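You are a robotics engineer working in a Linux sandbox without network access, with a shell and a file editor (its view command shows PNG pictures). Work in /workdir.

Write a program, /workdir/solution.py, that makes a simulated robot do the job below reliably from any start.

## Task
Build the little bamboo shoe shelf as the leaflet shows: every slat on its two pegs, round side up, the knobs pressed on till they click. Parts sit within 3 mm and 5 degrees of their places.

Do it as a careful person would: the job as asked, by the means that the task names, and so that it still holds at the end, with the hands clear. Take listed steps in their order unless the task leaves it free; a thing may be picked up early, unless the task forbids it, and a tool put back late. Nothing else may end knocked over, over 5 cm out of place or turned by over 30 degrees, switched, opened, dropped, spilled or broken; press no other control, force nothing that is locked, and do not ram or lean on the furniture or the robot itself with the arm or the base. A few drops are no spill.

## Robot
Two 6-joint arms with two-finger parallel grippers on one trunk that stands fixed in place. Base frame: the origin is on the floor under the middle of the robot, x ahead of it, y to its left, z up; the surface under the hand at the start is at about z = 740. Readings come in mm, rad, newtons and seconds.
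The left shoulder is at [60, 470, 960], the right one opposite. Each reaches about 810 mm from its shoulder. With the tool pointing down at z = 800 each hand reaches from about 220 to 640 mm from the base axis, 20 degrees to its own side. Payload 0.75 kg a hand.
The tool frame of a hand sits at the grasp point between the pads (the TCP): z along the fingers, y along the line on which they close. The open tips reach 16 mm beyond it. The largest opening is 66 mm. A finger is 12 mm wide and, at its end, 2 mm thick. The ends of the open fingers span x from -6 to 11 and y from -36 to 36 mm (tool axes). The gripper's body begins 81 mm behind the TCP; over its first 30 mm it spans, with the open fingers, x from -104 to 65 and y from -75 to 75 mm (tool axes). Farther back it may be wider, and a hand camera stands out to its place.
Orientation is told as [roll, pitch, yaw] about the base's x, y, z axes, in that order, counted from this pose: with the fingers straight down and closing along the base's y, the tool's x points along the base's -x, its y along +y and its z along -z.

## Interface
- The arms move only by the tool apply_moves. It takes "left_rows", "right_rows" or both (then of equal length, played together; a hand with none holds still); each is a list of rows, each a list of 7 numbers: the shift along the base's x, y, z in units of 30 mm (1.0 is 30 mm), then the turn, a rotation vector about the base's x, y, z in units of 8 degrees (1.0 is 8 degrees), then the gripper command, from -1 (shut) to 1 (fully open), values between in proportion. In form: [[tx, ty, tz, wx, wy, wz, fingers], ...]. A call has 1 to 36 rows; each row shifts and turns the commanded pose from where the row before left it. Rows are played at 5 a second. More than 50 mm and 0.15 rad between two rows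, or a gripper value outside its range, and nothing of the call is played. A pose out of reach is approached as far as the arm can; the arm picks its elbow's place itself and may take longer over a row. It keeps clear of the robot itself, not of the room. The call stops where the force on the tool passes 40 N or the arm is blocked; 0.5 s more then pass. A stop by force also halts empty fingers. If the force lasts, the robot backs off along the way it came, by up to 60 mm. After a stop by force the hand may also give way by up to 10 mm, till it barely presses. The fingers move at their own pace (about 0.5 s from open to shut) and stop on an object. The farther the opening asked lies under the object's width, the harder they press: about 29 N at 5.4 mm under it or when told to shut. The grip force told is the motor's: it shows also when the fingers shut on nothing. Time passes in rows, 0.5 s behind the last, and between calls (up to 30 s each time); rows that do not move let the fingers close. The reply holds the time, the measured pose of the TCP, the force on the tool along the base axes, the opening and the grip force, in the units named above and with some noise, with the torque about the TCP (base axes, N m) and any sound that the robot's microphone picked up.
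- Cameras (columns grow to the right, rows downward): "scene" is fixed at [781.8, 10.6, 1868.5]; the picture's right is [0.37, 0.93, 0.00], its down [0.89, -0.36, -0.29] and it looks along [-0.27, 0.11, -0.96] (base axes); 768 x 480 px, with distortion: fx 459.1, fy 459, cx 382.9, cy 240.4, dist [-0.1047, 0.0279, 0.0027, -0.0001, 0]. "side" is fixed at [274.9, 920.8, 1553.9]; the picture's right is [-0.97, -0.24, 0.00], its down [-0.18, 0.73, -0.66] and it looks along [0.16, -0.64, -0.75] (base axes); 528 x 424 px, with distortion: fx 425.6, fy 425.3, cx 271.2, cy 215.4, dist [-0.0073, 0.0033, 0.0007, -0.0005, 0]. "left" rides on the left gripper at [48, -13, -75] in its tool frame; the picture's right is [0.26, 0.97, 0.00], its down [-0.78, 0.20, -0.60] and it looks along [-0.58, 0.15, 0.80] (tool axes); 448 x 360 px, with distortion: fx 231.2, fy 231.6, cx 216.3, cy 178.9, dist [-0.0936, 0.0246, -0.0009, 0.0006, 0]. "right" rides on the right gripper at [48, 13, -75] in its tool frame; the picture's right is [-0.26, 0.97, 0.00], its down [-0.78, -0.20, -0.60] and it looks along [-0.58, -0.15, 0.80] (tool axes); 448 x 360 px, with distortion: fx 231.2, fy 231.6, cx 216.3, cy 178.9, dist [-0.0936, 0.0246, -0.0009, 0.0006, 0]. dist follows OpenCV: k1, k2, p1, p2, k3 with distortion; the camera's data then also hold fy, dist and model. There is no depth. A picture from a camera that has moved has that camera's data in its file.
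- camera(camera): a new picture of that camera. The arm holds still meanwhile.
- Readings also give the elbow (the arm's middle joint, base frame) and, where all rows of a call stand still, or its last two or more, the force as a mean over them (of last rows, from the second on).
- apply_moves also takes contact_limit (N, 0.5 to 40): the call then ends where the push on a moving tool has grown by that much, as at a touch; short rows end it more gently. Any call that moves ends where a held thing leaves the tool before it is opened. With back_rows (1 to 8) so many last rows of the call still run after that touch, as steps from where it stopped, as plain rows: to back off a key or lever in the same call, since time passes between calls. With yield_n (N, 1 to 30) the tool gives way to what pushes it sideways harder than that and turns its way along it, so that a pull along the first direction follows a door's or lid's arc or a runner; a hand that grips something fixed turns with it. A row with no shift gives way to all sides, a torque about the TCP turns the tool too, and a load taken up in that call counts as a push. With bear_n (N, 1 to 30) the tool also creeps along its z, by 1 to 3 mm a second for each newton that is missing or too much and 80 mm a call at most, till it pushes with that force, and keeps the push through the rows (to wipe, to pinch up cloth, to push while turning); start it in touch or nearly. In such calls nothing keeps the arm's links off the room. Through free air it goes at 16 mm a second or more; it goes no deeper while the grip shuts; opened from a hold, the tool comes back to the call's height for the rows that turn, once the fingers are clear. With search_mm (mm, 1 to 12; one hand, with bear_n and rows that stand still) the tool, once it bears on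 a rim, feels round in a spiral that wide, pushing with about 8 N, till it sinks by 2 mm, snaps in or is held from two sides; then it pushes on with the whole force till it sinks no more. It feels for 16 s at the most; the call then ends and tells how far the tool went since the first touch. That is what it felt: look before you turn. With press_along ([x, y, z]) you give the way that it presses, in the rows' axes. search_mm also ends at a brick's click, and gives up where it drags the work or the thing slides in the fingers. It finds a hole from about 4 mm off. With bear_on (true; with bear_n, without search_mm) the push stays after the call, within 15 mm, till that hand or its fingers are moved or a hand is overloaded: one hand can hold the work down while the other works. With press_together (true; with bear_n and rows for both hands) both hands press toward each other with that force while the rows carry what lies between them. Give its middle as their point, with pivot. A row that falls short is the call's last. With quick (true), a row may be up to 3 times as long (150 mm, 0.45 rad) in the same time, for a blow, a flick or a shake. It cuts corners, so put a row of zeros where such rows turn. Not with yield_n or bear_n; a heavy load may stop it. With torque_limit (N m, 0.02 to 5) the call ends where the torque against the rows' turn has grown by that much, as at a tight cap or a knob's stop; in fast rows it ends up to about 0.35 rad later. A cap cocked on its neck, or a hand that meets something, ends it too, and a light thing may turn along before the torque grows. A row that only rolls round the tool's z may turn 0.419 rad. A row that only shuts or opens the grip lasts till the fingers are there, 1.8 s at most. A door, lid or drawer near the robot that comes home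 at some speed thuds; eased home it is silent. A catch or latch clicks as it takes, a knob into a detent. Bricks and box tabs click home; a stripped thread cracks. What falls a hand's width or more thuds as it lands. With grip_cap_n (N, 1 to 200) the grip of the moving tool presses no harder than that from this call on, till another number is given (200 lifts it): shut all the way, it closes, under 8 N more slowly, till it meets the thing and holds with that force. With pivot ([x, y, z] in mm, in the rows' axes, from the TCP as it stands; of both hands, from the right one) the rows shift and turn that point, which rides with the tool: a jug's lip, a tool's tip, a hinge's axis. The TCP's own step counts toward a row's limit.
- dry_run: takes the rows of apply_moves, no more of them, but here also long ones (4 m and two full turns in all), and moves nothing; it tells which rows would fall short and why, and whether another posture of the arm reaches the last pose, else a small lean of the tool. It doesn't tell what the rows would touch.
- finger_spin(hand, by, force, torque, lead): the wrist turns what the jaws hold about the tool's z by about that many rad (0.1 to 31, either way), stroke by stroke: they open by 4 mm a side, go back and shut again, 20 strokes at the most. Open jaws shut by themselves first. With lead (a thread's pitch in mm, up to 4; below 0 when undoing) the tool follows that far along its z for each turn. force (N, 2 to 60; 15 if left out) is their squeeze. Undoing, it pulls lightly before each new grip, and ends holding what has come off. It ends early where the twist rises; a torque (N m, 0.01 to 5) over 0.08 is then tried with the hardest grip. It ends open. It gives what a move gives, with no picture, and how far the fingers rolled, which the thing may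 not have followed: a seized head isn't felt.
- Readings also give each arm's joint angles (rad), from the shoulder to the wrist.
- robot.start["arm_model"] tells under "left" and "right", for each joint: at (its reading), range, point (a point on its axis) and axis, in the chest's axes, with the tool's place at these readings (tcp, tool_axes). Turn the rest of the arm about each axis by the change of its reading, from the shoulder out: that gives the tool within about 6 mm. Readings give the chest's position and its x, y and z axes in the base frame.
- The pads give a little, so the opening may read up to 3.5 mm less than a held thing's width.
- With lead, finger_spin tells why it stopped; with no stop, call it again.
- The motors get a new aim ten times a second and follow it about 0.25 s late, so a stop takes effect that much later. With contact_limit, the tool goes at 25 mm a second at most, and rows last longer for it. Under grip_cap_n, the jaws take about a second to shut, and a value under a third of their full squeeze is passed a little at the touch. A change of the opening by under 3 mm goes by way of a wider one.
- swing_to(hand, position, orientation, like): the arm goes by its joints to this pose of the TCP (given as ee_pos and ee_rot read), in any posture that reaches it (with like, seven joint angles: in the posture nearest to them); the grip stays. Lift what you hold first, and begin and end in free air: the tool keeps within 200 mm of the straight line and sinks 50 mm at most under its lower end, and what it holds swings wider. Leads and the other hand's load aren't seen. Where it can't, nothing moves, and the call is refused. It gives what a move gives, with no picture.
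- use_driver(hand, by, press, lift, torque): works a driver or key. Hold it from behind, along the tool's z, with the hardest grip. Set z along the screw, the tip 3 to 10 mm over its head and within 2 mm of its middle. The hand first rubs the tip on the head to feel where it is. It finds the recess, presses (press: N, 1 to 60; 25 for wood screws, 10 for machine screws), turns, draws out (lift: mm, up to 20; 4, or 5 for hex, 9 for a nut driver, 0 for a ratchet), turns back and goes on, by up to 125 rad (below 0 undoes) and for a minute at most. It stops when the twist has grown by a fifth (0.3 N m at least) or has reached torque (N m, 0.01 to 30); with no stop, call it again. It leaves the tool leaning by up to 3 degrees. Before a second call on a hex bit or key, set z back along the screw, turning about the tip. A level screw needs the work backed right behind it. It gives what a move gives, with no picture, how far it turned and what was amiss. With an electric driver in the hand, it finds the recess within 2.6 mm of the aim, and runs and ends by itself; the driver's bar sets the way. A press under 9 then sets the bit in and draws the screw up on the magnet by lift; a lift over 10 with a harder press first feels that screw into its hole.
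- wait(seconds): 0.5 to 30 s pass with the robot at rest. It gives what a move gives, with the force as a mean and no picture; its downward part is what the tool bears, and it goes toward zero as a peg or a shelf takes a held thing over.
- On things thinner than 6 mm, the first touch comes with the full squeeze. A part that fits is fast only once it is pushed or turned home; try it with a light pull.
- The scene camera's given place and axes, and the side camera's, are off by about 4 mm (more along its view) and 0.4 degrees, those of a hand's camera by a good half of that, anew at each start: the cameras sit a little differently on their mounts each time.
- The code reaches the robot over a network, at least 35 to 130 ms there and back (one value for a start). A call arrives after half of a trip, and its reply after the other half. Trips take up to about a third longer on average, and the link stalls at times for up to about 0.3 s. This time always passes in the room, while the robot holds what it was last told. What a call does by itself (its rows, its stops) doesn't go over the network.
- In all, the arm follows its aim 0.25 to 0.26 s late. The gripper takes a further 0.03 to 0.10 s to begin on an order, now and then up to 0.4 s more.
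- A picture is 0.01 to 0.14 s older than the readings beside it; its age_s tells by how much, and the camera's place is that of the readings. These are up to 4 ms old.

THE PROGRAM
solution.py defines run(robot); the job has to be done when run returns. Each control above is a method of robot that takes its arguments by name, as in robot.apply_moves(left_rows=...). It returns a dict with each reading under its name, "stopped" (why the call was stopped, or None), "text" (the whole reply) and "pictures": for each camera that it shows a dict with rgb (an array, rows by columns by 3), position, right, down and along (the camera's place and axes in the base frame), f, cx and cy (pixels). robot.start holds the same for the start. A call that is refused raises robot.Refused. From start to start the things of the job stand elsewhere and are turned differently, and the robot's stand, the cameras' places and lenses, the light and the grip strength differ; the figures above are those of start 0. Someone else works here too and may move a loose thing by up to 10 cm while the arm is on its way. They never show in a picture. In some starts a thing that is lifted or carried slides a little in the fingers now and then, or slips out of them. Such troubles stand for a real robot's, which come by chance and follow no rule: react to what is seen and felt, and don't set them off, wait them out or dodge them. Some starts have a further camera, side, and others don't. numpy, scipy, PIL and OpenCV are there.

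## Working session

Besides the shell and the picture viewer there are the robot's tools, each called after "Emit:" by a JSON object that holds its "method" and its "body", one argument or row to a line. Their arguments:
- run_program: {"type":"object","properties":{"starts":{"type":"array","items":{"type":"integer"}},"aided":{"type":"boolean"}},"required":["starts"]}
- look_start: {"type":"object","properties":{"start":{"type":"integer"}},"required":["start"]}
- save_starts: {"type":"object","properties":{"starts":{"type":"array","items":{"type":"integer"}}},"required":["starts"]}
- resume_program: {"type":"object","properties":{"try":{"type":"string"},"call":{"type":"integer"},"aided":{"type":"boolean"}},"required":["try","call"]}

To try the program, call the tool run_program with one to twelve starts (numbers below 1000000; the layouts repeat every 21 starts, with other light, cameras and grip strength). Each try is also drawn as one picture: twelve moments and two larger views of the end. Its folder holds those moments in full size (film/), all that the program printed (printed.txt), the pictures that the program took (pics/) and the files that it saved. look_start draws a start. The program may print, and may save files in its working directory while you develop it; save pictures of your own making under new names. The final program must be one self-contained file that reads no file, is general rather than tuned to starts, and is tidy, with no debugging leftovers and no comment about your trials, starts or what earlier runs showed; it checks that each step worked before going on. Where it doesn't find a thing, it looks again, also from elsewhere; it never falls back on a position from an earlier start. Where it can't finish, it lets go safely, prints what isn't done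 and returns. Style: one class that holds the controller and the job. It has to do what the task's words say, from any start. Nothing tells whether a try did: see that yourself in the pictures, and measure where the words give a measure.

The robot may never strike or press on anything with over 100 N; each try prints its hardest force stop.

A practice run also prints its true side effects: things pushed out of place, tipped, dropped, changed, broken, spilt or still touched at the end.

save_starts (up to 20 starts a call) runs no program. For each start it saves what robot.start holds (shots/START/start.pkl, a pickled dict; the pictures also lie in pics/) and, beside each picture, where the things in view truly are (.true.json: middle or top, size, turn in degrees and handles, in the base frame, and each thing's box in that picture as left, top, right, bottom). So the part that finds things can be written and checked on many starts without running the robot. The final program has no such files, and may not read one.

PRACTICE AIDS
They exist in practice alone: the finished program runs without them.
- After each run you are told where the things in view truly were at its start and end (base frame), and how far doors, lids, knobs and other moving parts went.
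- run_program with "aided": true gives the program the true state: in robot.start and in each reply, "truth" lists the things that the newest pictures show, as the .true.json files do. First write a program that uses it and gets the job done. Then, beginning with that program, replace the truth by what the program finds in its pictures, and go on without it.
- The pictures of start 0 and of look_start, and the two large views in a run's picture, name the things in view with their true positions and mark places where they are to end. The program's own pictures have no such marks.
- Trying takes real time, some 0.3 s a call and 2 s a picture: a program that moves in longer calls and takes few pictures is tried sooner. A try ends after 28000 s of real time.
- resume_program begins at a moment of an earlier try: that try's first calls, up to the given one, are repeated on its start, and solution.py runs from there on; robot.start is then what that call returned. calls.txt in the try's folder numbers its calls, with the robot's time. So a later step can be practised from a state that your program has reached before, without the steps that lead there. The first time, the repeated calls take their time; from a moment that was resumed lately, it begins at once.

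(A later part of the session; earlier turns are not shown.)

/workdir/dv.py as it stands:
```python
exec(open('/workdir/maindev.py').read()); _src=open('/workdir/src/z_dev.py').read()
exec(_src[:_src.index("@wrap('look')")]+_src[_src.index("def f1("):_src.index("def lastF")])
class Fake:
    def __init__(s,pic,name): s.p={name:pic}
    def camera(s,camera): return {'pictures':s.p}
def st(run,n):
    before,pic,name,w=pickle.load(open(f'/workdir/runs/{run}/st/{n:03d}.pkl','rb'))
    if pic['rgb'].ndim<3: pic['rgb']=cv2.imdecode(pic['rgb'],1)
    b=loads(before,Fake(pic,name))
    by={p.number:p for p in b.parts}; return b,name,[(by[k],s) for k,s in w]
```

```bash
cd /workdir && cat src/e_survey.py src/z_dev.py
```

```text
    # ------------------------------------------------------------ finding things

    def survey(self, thorough=True):
        """With both arms out of the way, checks all parts from above and looks for those that are gone."""
        for arm in self.arms:
            self.park(arm)
        view = self.look("scene")
        self.leaflets = leaflet_boxes(view, self.pose(view.camera))
        for part in self.parts:
            if not part.arm and self.refuted(view, part):
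                self.lose(part)
        self.find_lost(view)
        self.cov = self.fit(view, self.visible_bodies(view), self.mean)[0]
        self.map_room(view)
        if thorough and self.missing():
            self.look_around()

    def refuted(self, view, part):
        """Whether the view from above shows that a part is gone. Posts and knobs on the shelf hardly show in it."""
        support = view.support.get(part.number)
        if support and (part.seat or part.kind == "knob" and part.sighted and not self.on_table(part, self.pose(part))):
            return part.kind in ("slat", "rail") and support.points > 40 and support.share < 0.2
        return bool(support) and support.share < 0.45

    def missing(self, kind=None):
        return [part for part in self.parts if part.lost and not part.seat and kind in (None, part.kind)]

    def look_around(self):
        """Looks for lost parts from the side and with the cameras of empty hands."""
        if "side" in self.cameras:
            self.find_lost(self.look("side"))
        for arm in self.arms:
            for azimuth, radius in ((-50, 360), (-25, 400), (5, 400), (-15, 250)):
                if self.missing() and not arm.load:
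                    self.find_lost(self.look_out(arm, arm.side * azimuth * DEG, radius, 1010, 0, -15))
            self.park(arm)

    def look_out(self, arm, azimuth, radius, height, yaw, tilt):
        """Looks down at the table from a place given about the arm's shoulder; yaw and tilt are in degrees."""
        spot = arm.shoulder[:2, 3] + radius * np.array([np.cos(azimuth), np.sin(azimuth)])
        tool = flat(*spot, azimuth + arm.side * yaw * DEG, height) @ turn(Y, np.pi - tilt * DEG)
        self.travel(arm, self.angles_for(arm, tool))
        return self.look(arm.name)

    def find_lost(self, view):
        """Tries the lost parts flat on the table, then in or just over the free seats, then on top of others."""
        for kind in PATTERNS:
            for spot in self.spots(view, kind, on_top=False):
                if self.missing(kind):
                    self.try_poses(view, self.missing(kind)[0], spot @ rests(kind)[:2 if kind == "post" else 1])
        for kind in filter(self.missing, WIDTH):
            seats = [seat for seat in self.seats if seat.kind == kind and not (seat.part or seat.base.lost)
                     and all(support.part for support, _ in seat.anchors)]
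            poses = [self.seat_pose(seat) for seat in seats]
            for spot in self.spots(view, kind, on_top=True) if kind != "knob" else ():
                poses += self.perches(view, kind, spot)
            for part in self.missing(kind):
                if not self.try_poses(view, part, poses, ASTRAY, least=0.5):
                    break
                for seat in seats:
                    if seat.base is self.holder and self.seat_error(part, seat) < 8 and self.pose(part)[Z, Z] > 0.9:
                        self.put_in_seat(part, seat)

    def spots(self, view, kind, on_top):
        """Poses on the table where the picture resembles a missing part, and known parts don't account for it."""
        if not self.missing(kind):
            return []
        colour, height, rectangles, yaws = PATTERNS[kind]
        camera = self.pose(view.camera)
        pixels = map_pixels(view, camera, height)
        image = sample(view.image, pixels)
        plan = alike = likeness(image, colour) * inside(view.picture, pixels)
        for other, (other_colour, *_) in PATTERNS.items():
            known = [(body.shape, self.pose(body)) for body in self.parts if body.kind == other and not body.lost]
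            explained = np.minimum(likeness(image, other_colour) / np.maximum(alike, 0.01), 1) if on_top else 1
            plan = plan * (1 - sample(covered(view, camera, known), pixels) * explained)
        score, best_yaws = match(plan, rectangles, yaws)
        score *= self.bare_table() * (1 - self.lookalikes)
        return peaks(score, best_yaws, 4 * len(self.missing(kind)) + 8, 0.25)

    def perches(self, view, kind, spot):
        """Poses along the line of sight to a spot in which a part would come to rest on the table or on others."""
        sight = self.pose(view.camera)[:3, 3] - spot[:3, 3]
        pitches = np.array(sorted(np.arange(-10, 11) * 0.06, key=abs))
        raised = shift(*np.outer(sight / sight[Z], np.arange(0, 190, 3))) @ spot
        poses = raised[:, None] @ turn(X if kind == "rail" else Y, pitches)
        corners = self.models[kind].samples[:, :3]
        points = apply(poses @ rests(kind)[0], corners[::1 + len(corners) // 80])
        clear = np.minimum(ball_gaps(points, np.zeros(1), self.obstacles()), points[..., Z] - TABLE_Z).min(2) > -2
        borne = np.flatnonzero(np.diff(clear.any(1), prepend=False) & clear.any(1))
        return [poses[k, clear[k].argmax()] @ rest for k in borne for rest in rests(kind)[:2 if kind == "post" else 1]]

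    def bare_table(self):
        """Mask of the map without what lies behind the leaflets' lower edges."""
        points = np.dstack([MAP_X, MAP_Y, 0 * MAP_X + TABLE_Z + 16])
        hidden = [(local[..., X] > -half[X]) & (np.abs(local[..., Y]) < half[Y])
                  for local, half in ((apply(inv(pose), points), half) for pose, half in self.leaflets)]
        return ~np.any(hidden + [MAP_X < 0], axis=0)

    def plausible(self, part, pose):
        """Whether a part could be there: not inside another, nor where a close look has shown none."""
        phantoms = [phantom for kind, phantom in self.phantoms if kind == part.kind]
        if any(norm(gap(pose, phantom) * doubt(1, roll=30)) < 12 for phantom in phantoms):
            return False
        others = [other for other in self.parts if not other.lost and not other.arm
                  and (other.kind == part.kind or self.on_table(part, pose))]
        return self.room_around(part, pose, others) > -9

    def try_poses(self, view, part, poses, spread=ON_TABLE, least=0.0):
        """Fits a lost part to the picture from each of these poses, and keeps the best fit if it is a good one."""
        mean, family, best = self.mean, self.family(part), Record(merit=0, poses=[])
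        spread = spread * (2 if part is self.holder else 1)
        for pose in [pose for pose in poses if self.plausible(part, pose)]:
            self.mean = mean.copy()
            self.set_family(part, [pose] + [pose @ member.seat.place for member in family[1:]], spread)
            prior = self.mean
            self.seek(view, family)
            support = self.fit(view, family, prior)[1]
            own = support.get(part.number)
            merit = own.score * own.points ** 0.25 if own and own.score > least else 0
            if merit > best.merit and self.agreement(family, support) > 0.55:
                best = Record(merit=merit, poses=[self.pose(member) for member in family])
            for member in family:
                member.lost = True
        self.mean = mean
        if best.poses:
            self.set_family(part, best.poses, spread)
        return bool(best.poses)

    def set_family(self, part, poses, spread):
        self.set_pose(part, poses[0], spread)
        for member, pose in zip(self.family(part)[1:], poses[1:]):
            self.put_in_seat(member, member.seat, pose)

    def map_room(self, view):
        """Notes how far each spot is from things that are no parts of the shelf, and which of them look like parts."""
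        camera = self.pose(view.camera)
        pixels = map_pixels(view, camera, 10)
        image = sample(view.image, pixels)
        taken = covered(view, camera, [(part.shape, self.pose(part)) for part in self.parts if not part.lost])
        taken = sample(cv2.dilate(taken, np.ones((7, 7), np.uint8)), pixels) > 0.5
        grey = (np.ptp(image, axis=2) < 0.16 * image.max(2)) & (image.max(2) > 72) & (image.min(2) < 165)
        free = cv2.morphologyEx((grey | taken).astype(np.uint8), cv2.MORPH_CLOSE, np.ones((3, 3), np.uint8))
        self.clutter = CELL * cv2.distanceTransform(free * self.bare_table().astype(np.uint8), cv2.DIST_L2, 5)
        if not np.ndim(self.lookalikes) and not any(part.lost for part in self.parts):
            wooden = np.max([likeness(image, colour) for colour, *_ in PATTERNS.values()], axis=0) * (1 - free)
            self.lookalikes = cv2.blur(wooden, (13, 13)) > 0.15
        if not any(part.moves for part in self.parts):
            self.table_front = min([400] + [apply(self.pose(part), part.shape.balls[:, :3])[:, X].min()
                                            for part in self.parts if not part.lost])


# ======== development only
import pickle, time, traceback, os, sys, functools
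np.set_printoptions(suppress=True, linewidth=200, precision=2)
class Dev:
    limit=9000; n=0; calls=0; f=None; t0=time.time(); log=[]
def L(*a):
    import builtins
    if Dev.f is None: Dev.f=open('dev.txt','w')
    builtins.print(*a,file=Dev.f,flush=True)
def nm(b): return f"{b.kind}{b.number//6}"
def overlay(view,sc=2):
    im=cv2.resize(np.ascontiguousarray(view.picture['rgb'][:,:,::-1]),None,fx=sc,fy=sc,interpolation=cv2.INTER_CUBIC)
    if hasattr(view,'edges'):
        for u,g in zip(view.edges.pixel,view.good):
            cv2.circle(im,tuple(int(round(((x+.5)*sc-.5)*8)) for x in u),6,(0,255,0) if g else (0,0,255),-1,cv2.LINE_AA,3)
    return im[::-1,::-1] if view.camera.arm else im
import io
class Pk(pickle.Pickler):
    def persistent_id(s,o): return s.ids.get(id(o))
def dumps(b):
    f=io.BytesIO(); p=Pk(f); p.ids={id(v):k for k,v in b.models.items()}; p.dump({k:v for k,v in vars(b).items() if k not in('robot','models','grasps')}); return f.getvalue()
def loads(data,robot=None):
    b=ShelfBuilder.__new__(ShelfBuilder); Dev.models=getattr(Dev,'models',None) or models(); b.models=Dev.models; b.grasps={k:grasp_table(k) for k in WIDTH}; b.robot=robot
    u=pickle.Unpickler(io.BytesIO(data)); u.persistent_load=lambda k:b.models[k]; vars(b).update(u.load())
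    vars(b).setdefault('ready',True); vars(b).setdefault('phantoms',[]); vars(b).setdefault('heard',''); vars(b).setdefault('lookalikes',0)
    for p in b.parts: vars(p).setdefault('sighted',False); vars(p).setdefault('leeway',0.0); vars(p).setdefault('strayed',bool(p.setbacks))
    for a in b.arms: vars(a).setdefault('aim',None)
    for c in b.cameras.values():
        old=c.swell; n=old.stop-old.start
        if n<len(COLOURS):
            c.swell=b.new_unknowns([.12]*len(COLOURS)); i=np.arange(len(b.mean)); i[c.swell.start:c.swell.start+n]=np.arange(old.start,old.stop); b.mean=b.mean[i]; b.cov=b.cov[np.ix_(i,i)]
    return b
def wrap(name):
    def deco(f):
        old=getattr(ShelfBuilder,name)
        setattr(ShelfBuilder,name,lambda self,*a,**k:f(old,self,*a,**k))
    return deco
@wrap('look')
def _(old,self,name,watched=()):
    before=dumps(self); t=time.process_time(); v=old(self,name,watched); Dev.n+=1
    bodies=self.visible_bodies(v); S=v.support
    if not getattr(Dev,'off',0):
        os.makedirs('st',exist_ok=True); pic=dict(v.picture); pic['rgb']=cv2.imencode('.png',pic['rgb'])[1]
        pickle.dump((before,pic,name,[(w.number,s) for w,s in watched]),open(f'st/{Dev.n:03d}.pkl','wb'))
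    L(f'  look#{Dev.n} c{Dev.calls} {name} agree {self.agreement([b for b in bodies if not b.arm],S):.2f} n{len(S)}',' '.join(f'{nm(b)}:{S[b.number].share:.2f}/{S[b.number].score:.2f}/{S[b.number].points}' for b in bodies if b.number in S and (S[b.number].share<.55 or any(b is w for w,_ in watched))),f'{time.process_time()-t:.1f}s')
    return v
class Late(BaseException): pass
import builtins
def print(*a,**k):
    builtins.print(*a,**k)
    if a[0]=='Setback:':
        L('TROUBLE',Dev.calls,a[1])
        if not isinstance(a[1],Trouble): L(traceback.format_exc())
class Spy:
    def __init__(s,r): s.r=r; s.start=r.start; s.Refused=r.Refused
    def __getattr__(s,k):
        def f(**kw):
            if time.time()-Dev.t0>Dev.limit: raise Late
            rep=getattr(s.r,k)(**kw); Dev.calls+=1
            Dev.log.append((k,kw,{a:b for a,b in rep.items() if a not in('pictures',)}))
            extra={a:b for a,b in rep.items() if not a.startswith(('left_','right_','chest')) and 'joints allow' not in a and a not in('text','time_s','pictures','truth') and b}
            if extra and k!='dry_run': L('  !!',Dev.calls,extra)
            if k=='camera' and kw['camera']=='scene' and not os.path.exists('scene.pkl'): pickle.dump((s.start,rep),open('scene.pkl','wb'))
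            return rep
        return f
def dev_run(robot,body):
    b=ShelfBuilder(Spy(robot))
    try: body(b)
    except (Exception,Late): L(traceback.format_exc()); print(traceback.format_exc().splitlines()[-1])
    finish(b)
def finish(b):
    pickle.dump(dumps(b),open('end.pkl','wb')); print('seated',[sum(bool(s.part) for s in st) for st in b.steps],'calls',Dev.calls)
    pickle.dump(Dev.log,open('calls.pkl','wb')); L('real',round(time.time()-Dev.t0),'cpu',round(time.process_time()),'seated',[sum(bool(s.part) for s in st) for st in b.steps])
def f1(v,k=1): return '['+' '.join(f'{x:.{k}f}' for x in np.ravel(v))+']'
def g6(v): return f1(v[:3])+f1(np.array(v[3:])/DEG)
def lastF(arm):
    r=[x[2] for x in Dev.log if x[0]=='apply_moves'][-1]; return f1(r.get(arm.name+'_mean force',r[arm.name+'_ft_force']),0)
@wrap('straight_to')
def _(old,self,arm,tool,*a):
    e0=gap(tool,self.tool(arm)); r=old(self,arm,tool,*a); L(f'    to c{Dev.calls} {g6(e0)} left {g6(gap(tool,self.tool(arm)))} F{lastF(arm)}'); return r
@wrap('travel')
def _(old,self,arm,goal):
    c=Dev.calls; r=old(self,arm,goal); L(f'   travel {arm.name} c{c}-{Dev.calls} q{f1(goal,2)} left {g6(gap(self.true_links(arm,goal)[-1],self.true_links(arm,arm.angles)[-1]))}'); return r
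@wrap('set_opening')
def _(old,self,arm,o):
    r=old(self,arm,o); L(f'   opening {o:.0f} c{Dev.calls} -> {arm.opening} {r[arm.name+"_finger_force"]}'); return r
@wrap('pick')
def _(old,self,m):
    pickle.dump(dumps(self),open(f'b{Dev.calls:04d}.pkl','wb')) if not getattr(Dev,'off',0) else 0
    t=self.grasps[m.part.kind]; G=t.held[m.grasp]; L(f'PICK c{Dev.calls} {nm(m.part)} at {f1(self.pose(m.part)[:3,3],0)} {m.arm.name} cost {m.cost:.1f} tcp {f1(G[:3,3],0)} tilt {np.arccos(-G[2,2])*np.sign(-G[2,0])/DEG:.0f} skew {t.skew[m.grasp]/DEG:.0f} rough {t.rough[m.grasp]:d} aside {t.aside[m.grasp]} t{time.time()-Dev.t0:.0f}'); return old(self,m)
@wrap('put')
def _(old,self,arm,p):
    s=p.place.seat; L(f'PUT c{Dev.calls} {nm(arm.load)} {s.name[0]+f1(s.name[1:],0) if s else "table"+f1([*p.place.pose[:2,3],heading(p.place.pose)/DEG],0)} cost {p.cost:.1f}'); return old(self,arm,p)
@wrap('check_load')
def _(old,self,arm,*s):
    part=arm.load; a=self.own_pose(part)@shift(); c=inv(a)@shift(*PAD)
    try: return old(self,arm,*s)
    finally:
        if part.arm: L(f'   load moved {g6(gap(self.own_pose(part)@c,shift(*PAD)))} open {arm.opening}')
@wrap('lower')
def _(old,self,arm,plan,*a): old(self,arm,plan,*a); L(f'   SEAT off {f1(self.load_errors(arm,plan))} F{lastF(arm)}')
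@wrap('ease_to')
def _(old,self,arm,tool,*a):
    c=Dev.calls; Dev.tr=[]; e0=gap(tool,self.tool(arm)); old(self,arm,tool,*a); L(f'    ease c{c}-{Dev.calls} {f1(e0[:3])}>'+''.join(f1(gap(tool,t)[:3]) for t in Dev.tr)+f1(gap(tool,self.tool(arm))[3:]/DEG))
@wrap('follow')
def _(old,self,arm,*a):
    r=old(self,arm,*a); getattr(Dev,'tr',[]).append(self.tool(arm)); return r
@wrap('sight')
def _(old,self,arm,part):
    a=self.pose(part)
    try: return old(self,arm,part)
    finally: L(f'   sight moved {g6(gap(self.pose(part),a))}'+(f' seat {g6(gap(self.pose(part),self.pose(part.seat.base)@part.seat.place))}' if part.seat else ''))
@wrap('survey')
def _(old,self,**k):
    a={p.number:(p.lost,None if p.lost else self.pose(p)) for p in self.parts}; old(self,**k)
    L('SURVEY',Dev.calls,[(nm(p),'lost' if p.lost else f1([*self.pose(p)[:3,3],heading(self.pose(p))/DEG,np.arccos(self.pose(p)[2,2].clip(-1,1))/DEG],0)) for p in self.parts if p.lost or (Dev.calls>9 and (a[p.number][0] or norm(gap(a[p.number][1],self.pose(p))[:3])>3))])
def resume(robot,path,body):
    Dev.calls=int(path[-8:-4]); Dev.n=500
    b=loads(pickle.load(open('/workdir/runs/'+path,'rb')),Spy(robot))
    try: body(b)
    except (Exception,Late): L(traceback.format_exc()); print(traceback.format_exc().splitlines()[-1])
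    finish(b)
@wrap('take_picture')
def _(old,self,name):
    v=old(self,name)
    if any(a.load and a.name!=name and not a.parked for a in self.arms) and name!='scene':
        Dev.h=getattr(Dev,'h',0)+1; pickle.dump((dumps(self),v.picture,name,[]),open(f'st/{900+Dev.h}.pkl','wb')) if os.path.isdir('st') else 0; L('  handover look',900+Dev.h,Dev.calls)
    return v
@wrap('turn_over')
def _(old,self,arm):
    pickle.dump(dumps(self),open(f'b{Dev.calls:04d}.pkl','wb')); L('TURNOVER',Dev.calls,arm.name); return old(self,arm)
```

```bash
cd /workdir && export OMP_NUM_THREADS=1 && grep -E 'PICK|PUT|TROUBLE|SURVEY|!!|Setback|Not done' runs/024_start75/dev.txt | cut -c1-170 | head -75; awk '/PICK c633/,/PICK c650/' runs/024_start75/dev.txt | cut -c1-200; cat t96.py; cat sim.py
```

```text
SURVEY 4 []
PICK c24 slat31 at [388 589 740] left cost 0.0 tcp [-26 0 18] tilt 0 skew 0 rough 0 aside 0.0 t95
PUT c32 slat31 frame[0 0 36] cost 0.0
PICK c46 slat32 at [385 396 740] left cost 0.0 tcp [-26 0 18] tilt 0 skew 0 rough 0 aside 0.0 t165
PUT c56 slat32 frame[0 50 36] cost 0.0
PICK c72 slat33 at [422 446 740] left cost 0.0 tcp [-26 0 18] tilt 0 skew 0 rough 0 aside 0.0 t247
PUT c81 slat33 frame[0 100 36] cost 0.0
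PICK c95 slat40 at [442 -183 740] right cost 2.0 tcp [-51 0 20] tilt 33 skew 0 rough 0 aside 0.0 t314
PUT c105 slat40 frame[0 -100 36] cost 0.2
PICK c126 slat35 at [391 -73 740] left cost 2.8 tcp [-51 0 20] tilt 33 skew 0 rough 0 aside 0.0 t410
PUT c140 slat35 frame[0 -50 36] cost 0.2
SURVEY 157 []
PICK c157 slat37 at [385 -299 740] right cost 5.1 tcp [-26 0 18] tilt 0 skew 0 rough 0 aside 0.0 t514
PUT c165 slat37 table[297 10 -90] cost 5.1
PICK c174 rail30 at [615 130 740] left cost 13.5 tcp [0 35 19] tilt -24 skew 0 rough 1 aside 0.0 t564
PUT c185 rail30 table[537 475 15] cost 6.8
PICK c194 knob42 at [701 117 740] left cost 12.9 tcp [-7 0 30] tilt 49 skew 0 rough 0 aside 0.0 t651
PUT c205 knob42 table[297 145 0] cost 5.0
PICK c214 knob44 at [582 -121 740] right cost 6.5 tcp [8 0 19] tilt -24 skew 0 rough 0 aside 0.0 t722
PUT c227 knob44 table[377 -65 0] cost 5.8
PICK c236 post25 at [645 346 747] left cost 1.3 tcp [11 0 118] tilt -46 skew 0 rough 0 aside 0.0 t795
PUT c251 post25 frame[68 -145 18] cost 0.0
PICK c269 post26 at [630 401 747] left cost 0.2 tcp [-0 0 125] tilt 19 skew 0 rough 0 aside 0.0 t904
PUT c279 post26 frame[-68 -145 18] cost 0.0
PICK c295 post27 at [615 454 747] left cost 0.1 tcp [2 0 124] tilt 10 skew 0 rough 0 aside 0.0 t979
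PUT c305 post27 frame[68 145 18] cost 0.0
PICK c320 post28 at [601 509 747] left cost 0.1 tcp [2 0 124] tilt 10 skew 0 rough 0 aside 0.0 t1047
PUT c330 post28 frame[-68 145 18] cost 0.0
SURVEY 347 []
PICK c347 rail29 at [350 137 740] left cost 1.4 tcp [0 25 19] tilt -24 skew 0 rough 0 aside 0.0 t1124
PUT c355 rail29 frame[68 0 146] cost 0.5
PICK c372 rail30 at [539 475 740] left cost 0.0 tcp [0 4 20] tilt 0 skew 0 rough 0 aside 0.0 t1213
PUT c383 rail30 frame[-68 0 146] cost 0.0
SURVEY 403 []
PICK c403 knob42 at [297 145 740] left cost 0.0 tcp [4 0 22] tilt 0 skew 0 rough 0 aside 0.0 t1303
PUT c414 knob42 frame[-68 145 166] cost 0.0
  !! 425 {'heard': 'snap'}
PICK c429 knob44 at [378 -65 740] left cost 0.8 tcp [8 0 19] tilt -24 skew 0 rough 0 aside 0.0 t1377
PUT c441 knob44 frame[68 145 166] cost 0.0
  !! 451 {'heard': 'snap'}
PICK c455 knob41 at [684 -175 740] right cost 2.0 tcp [10 0 17] tilt -36 skew 0 rough 0 aside 0.0 t1455
PUT c467 knob41 frame[-68 -145 166] cost 0.0
  !! 479 {'heard': 'snap'}
PICK c483 knob43 at [671 -95 740] right cost 3.9 tcp [11 0 22] tilt -42 skew 0 rough 0 aside 0.0 t1541
PUT c491 knob43 frame[68 -145 166] cost 0.0
  !! 500 {'heard': 'snap'}
SURVEY 507 []
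PICK c507 slat34 at [403 507 740] left cost 0.0 tcp [-26 0 18] tilt 0 skew 0 rough 0 aside 0.0 t1619
PUT c515 slat34 frame[0 50 166] cost 0.0
PICK c529 slat37 at [298 11 740] left cost 0.0 tcp [-26 0 18] tilt 0 skew 0 rough 0 aside 0.0 t1703
PUT c539 slat37 frame[0 100 166] cost 0.0
PICK c559 slat38 at [370 334 740] left cost 0.1 tcp [-41 0 18] tilt 0 skew 0 rough 0 aside 0.0 t1831
PUT c569 slat38 frame[0 0 166] cost 0.2
PICK c583 slat39 at [427 -235 740] right cost 3.7 tcp [-53 0 19] tilt 40 skew 0 rough 0 aside 0.0 t1927
PUT c594 slat39 frame[0 -100 166] cost 1.2
  !! 595 {'stopped': 'stopped in row 7 (right hand): the held thing left the tool; the commanded pose is now the measured one', 'stopped in row 7 (right hand)': 'the held
TROUBLE 595 the right arm stopped: stopped in row 7 (right hand): the held thing left the tool; the commanded pose is now the measured one
SURVEY 600 [('slat39', '[423 -239 740 -3 0]')]
PICK c600 slat39 at [423 -239 740] right cost 4.2 tcp [-38 0 19] tilt 40 skew 0 rough 0 aside 0.0 t1989
PICK c605 slat39 at [423 -239 740] right cost 5.6 tcp [-51 0 20] tilt 33 skew 0 rough 0 aside 0.0 t2014
PUT c614 slat39 frame[0 -100 166] cost 1.5
PICK c633 slat36 at [368 -128 740] left cost 7.2 tcp [-36 0 20] tilt 33 skew -32 rough 1 aside 0.0 t2133
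  !! 644 {'stopped': 'stopped in row 9 (left hand): the held thing left the tool; the commanded pose is now the measured one', 'stopped in row 9 (left hand)': 'the held t
TROUBLE 644 the left arm stopped: stopped in row 9 (left hand): the held thing left the tool; the commanded pose is now the measured one
SURVEY 649 [('slat36', '[369 -144 740 -36 0]')]
PICK c649 slat36 at [369 -144 740] left cost 4.1 tcp [-51 0 20] tilt 33 skew 0 rough 0 aside 0.0 t2202
TROUBLE 649 the left arm can't reach
SURVEY 650 []
PICK c650 slat36 at [369 -144 740] left cost 7.3 tcp [-23 0 19] tilt 40 skew 0 rough 0 aside 0.0 t2206
TROUBLE 650 the left arm can't reach
SURVEY 651 []
PICK c651 slat36 at [369 -144 740] left cost 6.3 tcp [55 0 17] tilt -24 skew 0 rough 0 aside 0.0 t2209
TROUBLE 651 the left arm can't reach
SURVEY 652 []
PICK c652 slat36 at [369 -144 740] left cost 10.1 tcp [-38 0 19] tilt 40 skew 0 rough 0 aside 0.0 t2212
PICK c633 slat36 at [368 -128 740] left cost 7.2 tcp [-36 0 20] tilt 33 skew -32 rough 1 aside 0.0 t2133
   travel right c633-635 q[-1.35 -0.30 1.75 0.00 1.69 0.00] left [-1.0 4.5 -20.9][1.7 2.3 0.4]
   travel left c635-637 q[-1.25 0.88 1.14 0.50 0.75 -0.95] left [3.2 -8.0 20.4][-1.8 -0.6 -0.5]
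  look#189 c638 left agree 0.95 n4 slat36:0.94/0.82/171 0.2s
   sight moved [0.0 0.0 0.0][-0.0 0.0 -0.0]
    to c639 [18.9 -18.5 -9.1][-1.9 -0.6 -0.4] left [-0.2 0.7 0.2][0.0 -0.1 0.2] F[-6 15 3]
  look#190 c640 left agree 0.93 n4 slat36:0.90/0.78/154 0.1s
   sight moved [0.0 0.0 -0.0][-0.0 0.0 -0.0]
    to c641 [8.5 -5.4 -16.4][0.0 -0.2 0.3] left [1.0 -2.4 1.2][-0.3 -0.0 0.2] F[-5 14 5]
    to c642 [1.0 -2.4 1.2][-0.3 -0.0 0.2] left [-0.3 -0.6 0.2][0.1 -0.0 0.1] F[-6 16 3]
   opening 0 c643 -> 21.9 33.0
  !! 644 {'stopped': 'stopped in row 9 (left hand): the held thing left the tool; the commanded pose is now the measured one', 'stopped in row 9 (left hand)': 'the held thing left the tool; the comman
TROUBLE 644 the left arm stopped: stopped in row 9 (left hand): the held thing left the tool; the commanded pose is now the measured one
   opening 37 c645 -> 36.9 0.0
    to c646 [-24.4 16.1 46.6][0.0 0.0 0.0] left [-0.6 1.0 2.7][0.2 0.2 -0.2] F[6 -15 -4]
   travel left c646-648 q[1.35 -0.30 1.75 0.00 1.69 0.00] left [-3.2 10.0 -14.5][-1.0 1.6 0.2]
  look#191 c649 scene agree 0.85 n18 post27:0.50/0.35/10 knob42:0.44/0.33/16 knob43:0.46/0.35/13 knob44:0.31/0.19/16 0.2s
SURVEY 649 [('slat36', '[369 -144 740 -36 0]')]
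PICK c649 slat36 at [369 -144 740] left cost 4.1 tcp [-51 0 20] tilt 33 skew 0 rough 0 aside 0.0 t2202
TROUBLE 649 the left arm can't reach
  look#192 c650 scene agree 0.88 n18 knob43:0.46/0.35/13 knob44:0.27/0.14/15 0.3s
SURVEY 650 []
PICK c650 slat36 at [369 -144 740] left cost 7.3 tcp [-23 0 19] tilt 40 skew 0 rough 0 aside 0.0 t2206
_s=open('/workdir/t30.py').read(); exec(_s[:_s.index("for n in map(int")])
b=loads(pickle.load(open(sys.argv[1],'rb'))); b.robot=Fake(None)
for p in b.parts: print(p.kind,p.lost,bool(p.seat),None if p.home is None else f1([*b.pose(p)[:3,3],heading(b.pose(p))/DEG],0),p.moves, '' if p.seat or p.lost or p.kind in('frame','holder') else f1(b.pick_costs(p).min((1,2))))
print([(f1(p[:3,3],0),h) for p,h in b.leaflets])
for s in b.steps[3]: print(s.name,bool(s.part))
_s=open('/workdir/t30.py').read(); exec(_s[:_s.index("for n in map(int")])
for n in sys.argv[1:]:
    b=loads(pickle.load(open('runs/'+n,'rb'))); n='x'; b.__class__=Sim; b.n=0; b.robot=Fake(None); t=time.time()
    try: b.build()
    except Quit: pass
    print('   moves',b.n,'time',round(time.time()-t),flush=True)
```

```bash
cd /workdir && grep -E 'PICK|PUT|TROUBLE|SURVEY|!!|Setback|Not done' runs/024_start73/dev.txt | cut -c1-170 | awk '/!!.*held thing/{f=1} f' | head -90
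```

```text
  !! 555 {'stopped': 'stopped in row 9 (left hand): the held thing left the tool; the commanded pose is now the measured one', 'heard': 'thud', 'stopped in row 9 (left ha
TROUBLE 555 the left arm stopped: stopped in row 9 (left hand): the held thing left the tool; the commanded pose is now the measured one
SURVEY 559 [('slat40', '[428 32 901 -4 2]')]
PICK c559 slat40 at [428 32 901] left cost 1.9 tcp [-15 0 19] tilt 12 skew 0 rough 0 aside 0.0 t1841
PICK c564 slat40 at [433 32 896] left cost 3.2 tcp [-5 0 17] tilt -24 skew 0 rough 0 aside 0.0 t1870
TROUBLE 572 the fingers missed a slat
SURVEY 577 [('slat40', '[429 36 874 -6 171]')]
PICK c577 slat40 at [429 36 874] left cost 8.0 tcp [7 0 18] tilt -12 skew 0 rough 0 aside 0.0 t1921
TROUBLE 580 a slat isn't where it was
SURVEY 585 [('slat40', '[431 120 897 -3 5]')]
PICK c585 slat40 at [431 120 897] left cost 5.8 tcp [-11 0 18] tilt 0 skew 0 rough 0 aside 0.0 t1972
TROUBLE 588 a slat isn't where it was
SURVEY 593 [('slat40', '[431 120 896 -3 6]')]
PICK c593 slat40 at [431 120 896] left cost 7.1 tcp [-30 0 19] tilt 12 skew 0 rough 0 aside 0.0 t2007
PICK c598 slat40 at [431 119 893] left cost 20.1 tcp [-20 0 17] tilt -24 skew 0 rough 1 aside -5.5 t2035
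TROUBLE 601 a slat isn't where it was
  !! 603 {'heard': 'pop, pop'}
SURVEY 606 [('slat40', '[425 31 898 -4 2]')]
PICK c606 slat40 at [425 31 898] left cost 6.5 tcp [-20 0 17] tilt -24 skew 0 rough 0 aside 0.0 t2088
TROUBLE 609 a slat isn't where it was
SURVEY 614 [('slat40', '[425 31 897 -4 3]')]
PICK c614 slat40 at [425 31 897] left cost 10.8 tcp [-15 0 19] tilt 12 skew 0 rough 0 aside 0.0 t2127
PICK c619 slat40 at [434 27 888] right cost 38.6 tcp [-15 0 19] tilt 12 skew 0 rough 0 aside 0.0 t2156
TROUBLE 624 a slat isn't where it was
SURVEY 629 [('slat40', '[424 31 897 -4 2]')]
PICK c629 slat40 at [424 31 897] left cost 2.8 tcp [-5 0 17] tilt -24 skew 0 rough 0 aside 0.0 t2204
TROUBLE 632 a slat isn't where it was
SURVEY 637 [('slat40', '[424 31 897 -4 3]')]
PICK c637 slat40 at [424 31 897] left cost 4.7 tcp [-3 0 20] tilt 24 skew 0 rough 0 aside 0.0 t2240
PICK c642 slat40 at [433 29 884] right cost 20.1 tcp [-8 0 18] tilt -12 skew 0 rough 0 aside 0.0 t2268
TROUBLE 654 the fingers missed a slat
SURVEY 659 [('slat40', '[425 30 898 -4 2]')]
PICK c659 slat40 at [425 30 898] left cost 5.2 tcp [-20 0 17] tilt -24 skew 0 rough 0 aside 0.0 t2339
TROUBLE 664 a slat isn't where it was
SURVEY 669 [('slat40', '[424 30 898 -4 3]')]
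PICK c669 slat40 at [424 30 898] left cost 5.4 tcp [-15 0 19] tilt 12 skew 0 rough 0 aside 0.0 t2391
TROUBLE 672 a slat isn't where it was
SURVEY 677 [('slat40', '[424 30 897 -4 1]')]
PICK c677 slat40 at [424 30 897] left cost 2.7 tcp [-5 0 17] tilt -24 skew 0 rough 0 aside 0.0 t2430
TROUBLE 680 a slat isn't where it was
SURVEY 685 [('slat40', '[431 160 905 -3 3]')]
PICK c685 slat40 at [431 160 905] left cost 1.3 tcp [-8 0 18] tilt -12 skew 0 rough 0 aside 0.0 t2469
TROUBLE 687 a slat isn't where it was
SURVEY 691 [('slat40', '[424 30 898 -4 3]')]
PICK c691 slat40 at [424 30 898] left cost 6.5 tcp [22 0 18] tilt -12 skew 0 rough 0 aside 0.0 t2498
PICK c696 slat40 at [434 26 889] right cost 32.9 tcp [4 0 18] tilt 0 skew 0 rough 0 aside 0.0 t2526
TROUBLE 706 the fingers missed a slat
SURVEY 711 [('slat40', '[429 118 894 -3 5]')]
PICK c711 slat40 at [429 118 894] left cost 2.8 tcp [-11 0 18] tilt 0 skew 0 rough 0 aside 0.0 t2590
TROUBLE 716 a slat isn't where it was
SURVEY 721 [('slat40', '[425 29 897 -3 1]')]
PICK c721 slat40 at [425 29 897] left cost 6.2 tcp [10 0 17] tilt -24 skew 0 rough 0 aside 0.0 t2636
TROUBLE 724 a slat isn't where it was
SURVEY 729 [('slat40', '[424 29 898 -4 3]')]
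PICK c729 slat40 at [424 29 898] left cost 10.4 tcp [-26 0 18] tilt 0 skew 0 rough 0 aside 0.0 t2671
TROUBLE 734 a slat isn't where it was
SURVEY 739 [('slat40', '[424 29 898 -3 1]')]
PICK c739 slat40 at [424 29 898] left cost 7.2 tcp [-15 0 19] tilt 12 skew 0 rough 0 aside 0.0 t2719
TROUBLE 742 a slat isn't where it was
SURVEY 747 [('slat40', '[424 29 898 -4 3]')]
PICK c747 slat40 at [424 29 898] left cost 2.2 tcp [-15 0 19] tilt 12 skew 0 rough 0 aside 0.0 t2756
TROUBLE 750 a slat isn't where it was
SURVEY 755 [('slat40', '[424 29 897 -4 1]')]
PICK c755 slat40 at [424 29 897] left cost 4.2 tcp [-35 0 17] tilt -24 skew 0 rough 0 aside 0.0 t2794
PICK c760 slat40 at [435 28 899] left cost 8.9 tcp [-18 0 20] tilt 24 skew 0 rough 0 aside 0.0 t2819
TROUBLE 762 a slat isn't where it was
SURVEY 767 [('slat40', '[424 29 897 -4 1]')]
PICK c767 slat40 at [424 29 897] left cost 4.2 tcp [-20 0 17] tilt -24 skew 0 rough 0 aside 0.0 t2846
PICK c772 slat40 at [437 26 894] left cost 9.9 tcp [-5 0 17] tilt -24 skew 0 rough 0 aside 0.0 t2867
TROUBLE 782 the fingers missed a slat
SURVEY 787 []
PICK c787 slat40 at [432 32 884] left cost 9.8 tcp [-2 0 15] tilt -36 skew 0 rough 0 aside 0.0 t2918
TROUBLE 790 a slat isn't where it was
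SURVEY 795 [('slat40', '[424 29 897 -3 3]')]
PICK c795 slat40 at [424 29 897] left cost 4.4 tcp [-35 0 17] tilt -24 skew 0 rough 0 aside 0.0 t2953
TROUBLE 798 a slat isn't where it was
SURVEY 803 [('slat40', '[424 28 898 -4 3]')]
PICK c803 slat40 at [424 28 898] left cost 7.6 tcp [-18 0 20] tilt 24 skew 0 rough 0 aside 0.0 t2987
TROUBLE 806 a slat isn't where it was
```

```bash
cd /workdir && grep -E 'PICK|PUT|TROUBLE|SURVEY|!!|Setback|Not done' runs/024_start73/dev.txt | cut -c1-170 | grep -B12 -m1 'held thing'; awk '/TROUBLE 555/,/PICK c606/' runs/024_start73/dev.txt | cut -c1-220; ls runs/024_start73 runs/024_start73/film; cat ov.py
```

```text
  !! 463 {'heard': 'snap'}
PICK c467 knob42 at [335 -122 740] left cost 1.6 tcp [8 0 19] tilt -24 skew 0 rough 0 aside 0.0 t1483
PUT c481 knob42 frame[-68 145 166] cost 0.0
  !! 491 {'heard': 'snap'}
PICK c495 knob44 at [697 -230 740] right cost 1.7 tcp [10 0 17] tilt -36 skew 0 rough 0 aside 0.0 t1593
PUT c505 knob44 frame[68 -145 166] cost 0.0
  !! 515 {'heard': 'snap'}
SURVEY 522 []
PICK c522 slat38 at [407 455 740] left cost 0.0 tcp [-26 0 18] tilt 0 skew 0 rough 0 aside 0.0 t1707
PUT c531 slat38 frame[0 100 166] cost 0.0
PICK c546 slat40 at [303 324 740] left cost 0.2 tcp [-30 0 19] tilt 12 skew 0 rough 0 aside 0.0 t1797
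PUT c554 slat40 frame[0 50 166] cost 0.0
  !! 555 {'stopped': 'stopped in row 9 (left hand): the held thing left the tool; the commanded pose is now the measured one', 'heard': 'thud', 'stopped in row 9 (left ha
TROUBLE 555 the left arm stopped: stopped in row 9 (left hand): the held thing left the tool; the commanded pose is now the measured one
   opening 37 c556 -> 37.2 0.0
    to c557 [3.3 16.9 52.2][0.0 0.0 0.0] left [-1.3 -0.5 -0.3][-0.3 0.1 -0.7] F[2 -2 -7]
   travel left c557-558 q[1.35 -0.30 1.75 0.00 1.69 0.00] left [-4.6 2.5 6.1][2.1 -0.5 0.8]
  look#168 c559 scene agree 0.88 n17 holder24:0.53/0.41/81 knob42:0.47/0.38/15 knob43:0.38/0.29/16 knob44:0.44/0.36/16 0.3s
SURVEY 559 [('slat40', '[428 32 901 -4 2]')]
PICK c559 slat40 at [428 32 901] left cost 1.9 tcp [-15 0 19] tilt 12 skew 0 rough 0 aside 0.0 t1841
   travel left c559-561 q[-0.72 0.51 1.14 -0.36 1.23 0.94] left [1.7 -0.1 9.7][0.4 -1.3 0.3]
  look#169 c562 left agree 0.82 n12 slat40:0.65/0.68/72 knob43:0.36/0.32/14 0.8s
   sight moved [1.5 0.8 -4.4][4.0 4.3 1.7]
   travel left c562-563 q[-0.72 0.62 0.95 -0.34 1.40 -2.28] left [-0.4 1.3 0.2][-3.1 -2.4 0.8]
  look#170 c564 left agree 0.82 n18 slat40:0.52/0.38/178 knob43:0.47/0.41/49 knob44:0.24/0.17/25 0.9s
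   sight moved [-3.0 -0.4 8.5][-0.1 0.6 -0.7]
PICK c564 slat40 at [433 32 896] left cost 3.2 tcp [-5 0 17] tilt -24 skew 0 rough 0 aside 0.0 t1870
   travel left c564-566 q[-1.00 0.64 1.02 0.33 1.31 2.08] left [-1.2 0.0 0.6][-2.7 0.8 -0.2]
  look#171 c567 left agree 0.83 n16 slat40:0.72/0.67/125 knob43:0.53/0.44/30 knob44:0.16/0.12/32 0.7s
   sight moved [0.0 -0.6 -2.0][0.1 -0.0 -0.4]
    to c568 [14.1 0.9 -32.7][-2.8 0.8 -0.5] left [0.2 -2.9 -1.0][-0.0 -0.1 -0.6] F[1 -3 5]
  look#172 c569 left agree 0.83 n16 slat40:0.71/0.66/136 knob43:0.51/0.48/37 knob44:0.30/0.24/33 1.0s
   sight moved [0.5 4.3 -17.1][-2.0 0.2 -0.1]
    ease c569-570 [2.5 2.2 -21.7]>[0.8 0.7 -0.5][0.4 0.2 0.0]
    to c571 [7.5 1.0 -15.1][0.4 0.2 0.0] left [-1.6 -1.2 -0.7][0.0 -0.1 0.4] F[-6 8 1]
   opening 0 c572 -> 0.0 26.0
TROUBLE 572 the fingers missed a slat
   opening 11 c573 -> 11.0 0.1
    to c574 [-23.1 -1.0 49.9][0.0 0.0 0.0] left [3.4 2.4 1.6][-0.5 -0.5 -0.2] F[-0 0 -6]
   travel left c574-576 q[1.35 -0.30 1.75 0.00 1.69 0.00] left [-2.4 -2.8 -17.6][0.9 -1.3 -1.2]
  look#173 c577 scene agree 0.87 n17 knob42:0.47/0.39/15 knob43:0.31/0.15/16 knob44:0.44/0.34/16 0.3s
SURVEY 577 [('slat40', '[429 36 874 -6 171]')]
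PICK c577 slat40 at [429 36 874] left cost 8.0 tcp [7 0 18] tilt -12 skew 0 rough 0 aside 0.0 t1921
   travel left c577-579 q[-0.97 0.84 0.68 0.18 1.62 2.20] left [1.3 0.2 13.8][-1.3 -1.6 0.3]
  look#174 c580 left agree 0.78 n13 rail29:0.48/0.39/67 slat40:0.00/0.00/117 0.8s
   sight moved [0.0 0.0 -0.1][0.1 -0.0 -0.0]
TROUBLE 580 a slat isn't where it was
   opening 34 c581 -> 33.8 0.2
    to c582 [-10.7 -9.3 53.1][0.0 0.0 0.0] left [16.2 -33.6 62.4][-12.8 -7.7 -0.7] F[-10 17 3]
   travel left c582-584 q[1.35 -0.30 1.75 0.00 1.69 0.00] left [-5.6 -4.0 -10.6][2.0 -1.0 -0.4]
  look#175 c585 scene agree 0.88 n17 knob42:0.40/0.38/15 knob43:0.25/0.10/16 knob44:0.50/0.38/16 0.3s
SURVEY 585 [('slat40', '[431 120 897 -3 5]')]
PICK c585 slat40 at [431 120 897] left cost 5.8 tcp [-11 0 18] tilt 0 skew 0 rough 0 aside 0.0 t1972
   travel left c585-587 q[-0.62 0.36 1.37 -0.30 1.24 1.02] left [1.5 -0.5 10.5][-0.4 -1.2 0.1]
  look#176 c588 left agree 0.83 n12 slat40:0.49/0.34/142 0.8s
   sight moved [0.3 2.2 -3.3][36.3 0.2 1.7]
TROUBLE 588 a slat isn't where it was
   opening 34 c589 -> 34.1 0.1
    to c590 [-0.3 14.1 53.2][0.0 0.0 0.0] left [-2.0 -0.6 0.4][-0.3 -0.2 -0.5] F[1 -0 -6]
   travel left c590-592 q[1.35 -0.30 1.75 0.00 1.69 0.00] left [-0.9 1.6 -10.5][-1.0 -0.9 0.6]
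  look#177 c593 scene agree 0.88 n17 knob42:0.53/0.44/15 knob43:0.27/0.10/15 knob44:0.50/0.38/16 0.3s
SURVEY 593 [('slat40', '[431 120 896 -3 6]')]
PICK c593 slat40 at [431 120 896] left cost 7.1 tcp [-30 0 19] tilt 12 skew 0 rough 0 aside 0.0 t2007
   travel left c593-595 q[-0.63 0.35 1.37 -0.28 1.22 1.01] left [0.3 -0.7 12.4][-0.5 -1.4 0.4]
  look#178 c596 left agree 0.83 n12 slat40:0.54/0.35/136 0.7s
   sight moved [0.3 2.0 -2.5][36.5 0.7 1.9]
   travel left c596-597 q[-0.74 0.58 0.99 -0.05 1.58 -2.32] left [-0.7 0.7 1.7][-2.6 -3.0 0.0]
  look#179 c598 left agree 0.90 n12 slat40:0.79/0.59/121 0.6s
   sight moved [-0.8 -4.1 -19.4][38.0 3.2 -0.2]
PICK c598 slat40 at [431 119 893] left cost 20.1 tcp [-20 0 17] tilt -24 skew 0 rough 1 aside -5.5 t2035
   travel left c598-600 q[-1.05 1.02 0.51 0.75 1.93 2.37] left [1.0 1.6 -0.9][-3.0 0.5 0.8]
  look#180 c601 left agree 0.81 n15 slat40:0.30/0.20/71 knob41:0.47/0.26/38 0.9s
   sight moved [0.0 0.0 0.0][0.0 0.0 0.0]
TROUBLE 601 a slat isn't where it was
   opening 34 c602 -> 34.1 0.1
  !! 603 {'heard': 'pop, pop'}
    to c603 [-25.2 -35.7 33.4][0.0 0.0 0.0] left [13.1 -44.5 40.3][-12.7 -4.7 -1.1] F[12 -18 9]
   travel left c603-605 q[1.35 -0.30 1.75 0.00 1.69 0.00] left [-7.7 -8.7 -5.4][2.4 -1.1 -0.5]
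  look#181 c606 scene agree 0.79 n17 rail30:0.48/0.31/83 knob42:0.47/0.40/15 knob43:0.27/0.17/15 knob44:0.06/0.02/16 0.4s
SURVEY 606 [('slat40', '[425 31 898 -4 2]')]
PICK c606 slat40 at [425 31 898] left cost 6.5 tcp [-20 0 17] tilt -24 skew 0 rough 0 aside 0.0 t2088
runs/024_start73:
b0025.pkl
b0050.pkl
b0071.pkl
b0095.pkl
b0117.pkl
b0143.pkl
b0161.pkl
b0180.pkl
b0197.pkl
b0217.pkl
b0238.pkl
b0257.pkl
b0282.pkl
b0306.pkl
b0331.pkl
b0356.pkl
b0383.pkl
b0410.pkl
b0439.pkl
b0467.pkl
b0495.pkl
b0522.pkl
b0546.pkl
b0559.pkl
b0564.pkl
b0577.pkl
b0585.pkl
b0593.pkl
b0598.pkl
b0606.pkl
b0614.pkl
b0619.pkl
b0629.pkl
b0637.pkl
b0642.pkl
b0659.pkl
b0669.pkl
b0677.pkl
b0685.pkl
b0691.pkl
b0696.pkl
b0711.pkl
b0721.pkl
b0729.pkl
b0739.pkl
b0747.pkl
b0755.pkl
b0760.pkl
b0767.pkl
b0772.pkl
b0787.pkl
b0795.pkl
b0803.pkl
calls.pkl
calls.txt
dev.txt
end.pkl
film
film.png
pics
printed.txt
scene.pkl
solution.py
st

runs/024_start73/film:
00_0s.png
01_97s.png
02_206s.png
03_409s.png
04_787s.png
05_1062s.png
06_1296s.png
07_1559s.png
08_1775s.png
09_1865s.png
10_1999s.png
11_2079s.png
exec(open('/workdir/dv.py').read())
run,cols,sc=sys.argv[1],int(sys.argv[2]),float(sys.argv[3]); ims=[]
for n in sys.argv[4:]:
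    r=run
    if ':' in n: r,n=n.split(':')
    raw=n.endswith('r'); k=int(n.rstrip('r')); b,name,w=st(r,k); v=b.look(name,w)
    if raw: v=Record(picture=v.picture,camera=v.camera)
    elif b.visible_bodies(v): m=b.mean; b.fit(v,b.visible_bodies(v),m)
    im=np.ascontiguousarray(overlay(v)); im=cv2.resize(im,(int(896*sc),int(720*sc)) if cols>1 else None,fx=sc,fy=sc,interpolation=cv2.INTER_AREA); cv2.putText(im,r[-7:]+':'+n,(4,16),0,.6,(0,255,255),2); ims.append(im)
while len(ims)%cols: ims.append(ims[0]*0)
cv2.imwrite('/workdir/v/a.png',np.vstack([np.hstack(ims[i:i+cols]) for i in range(0,len(ims),cols)]))
```

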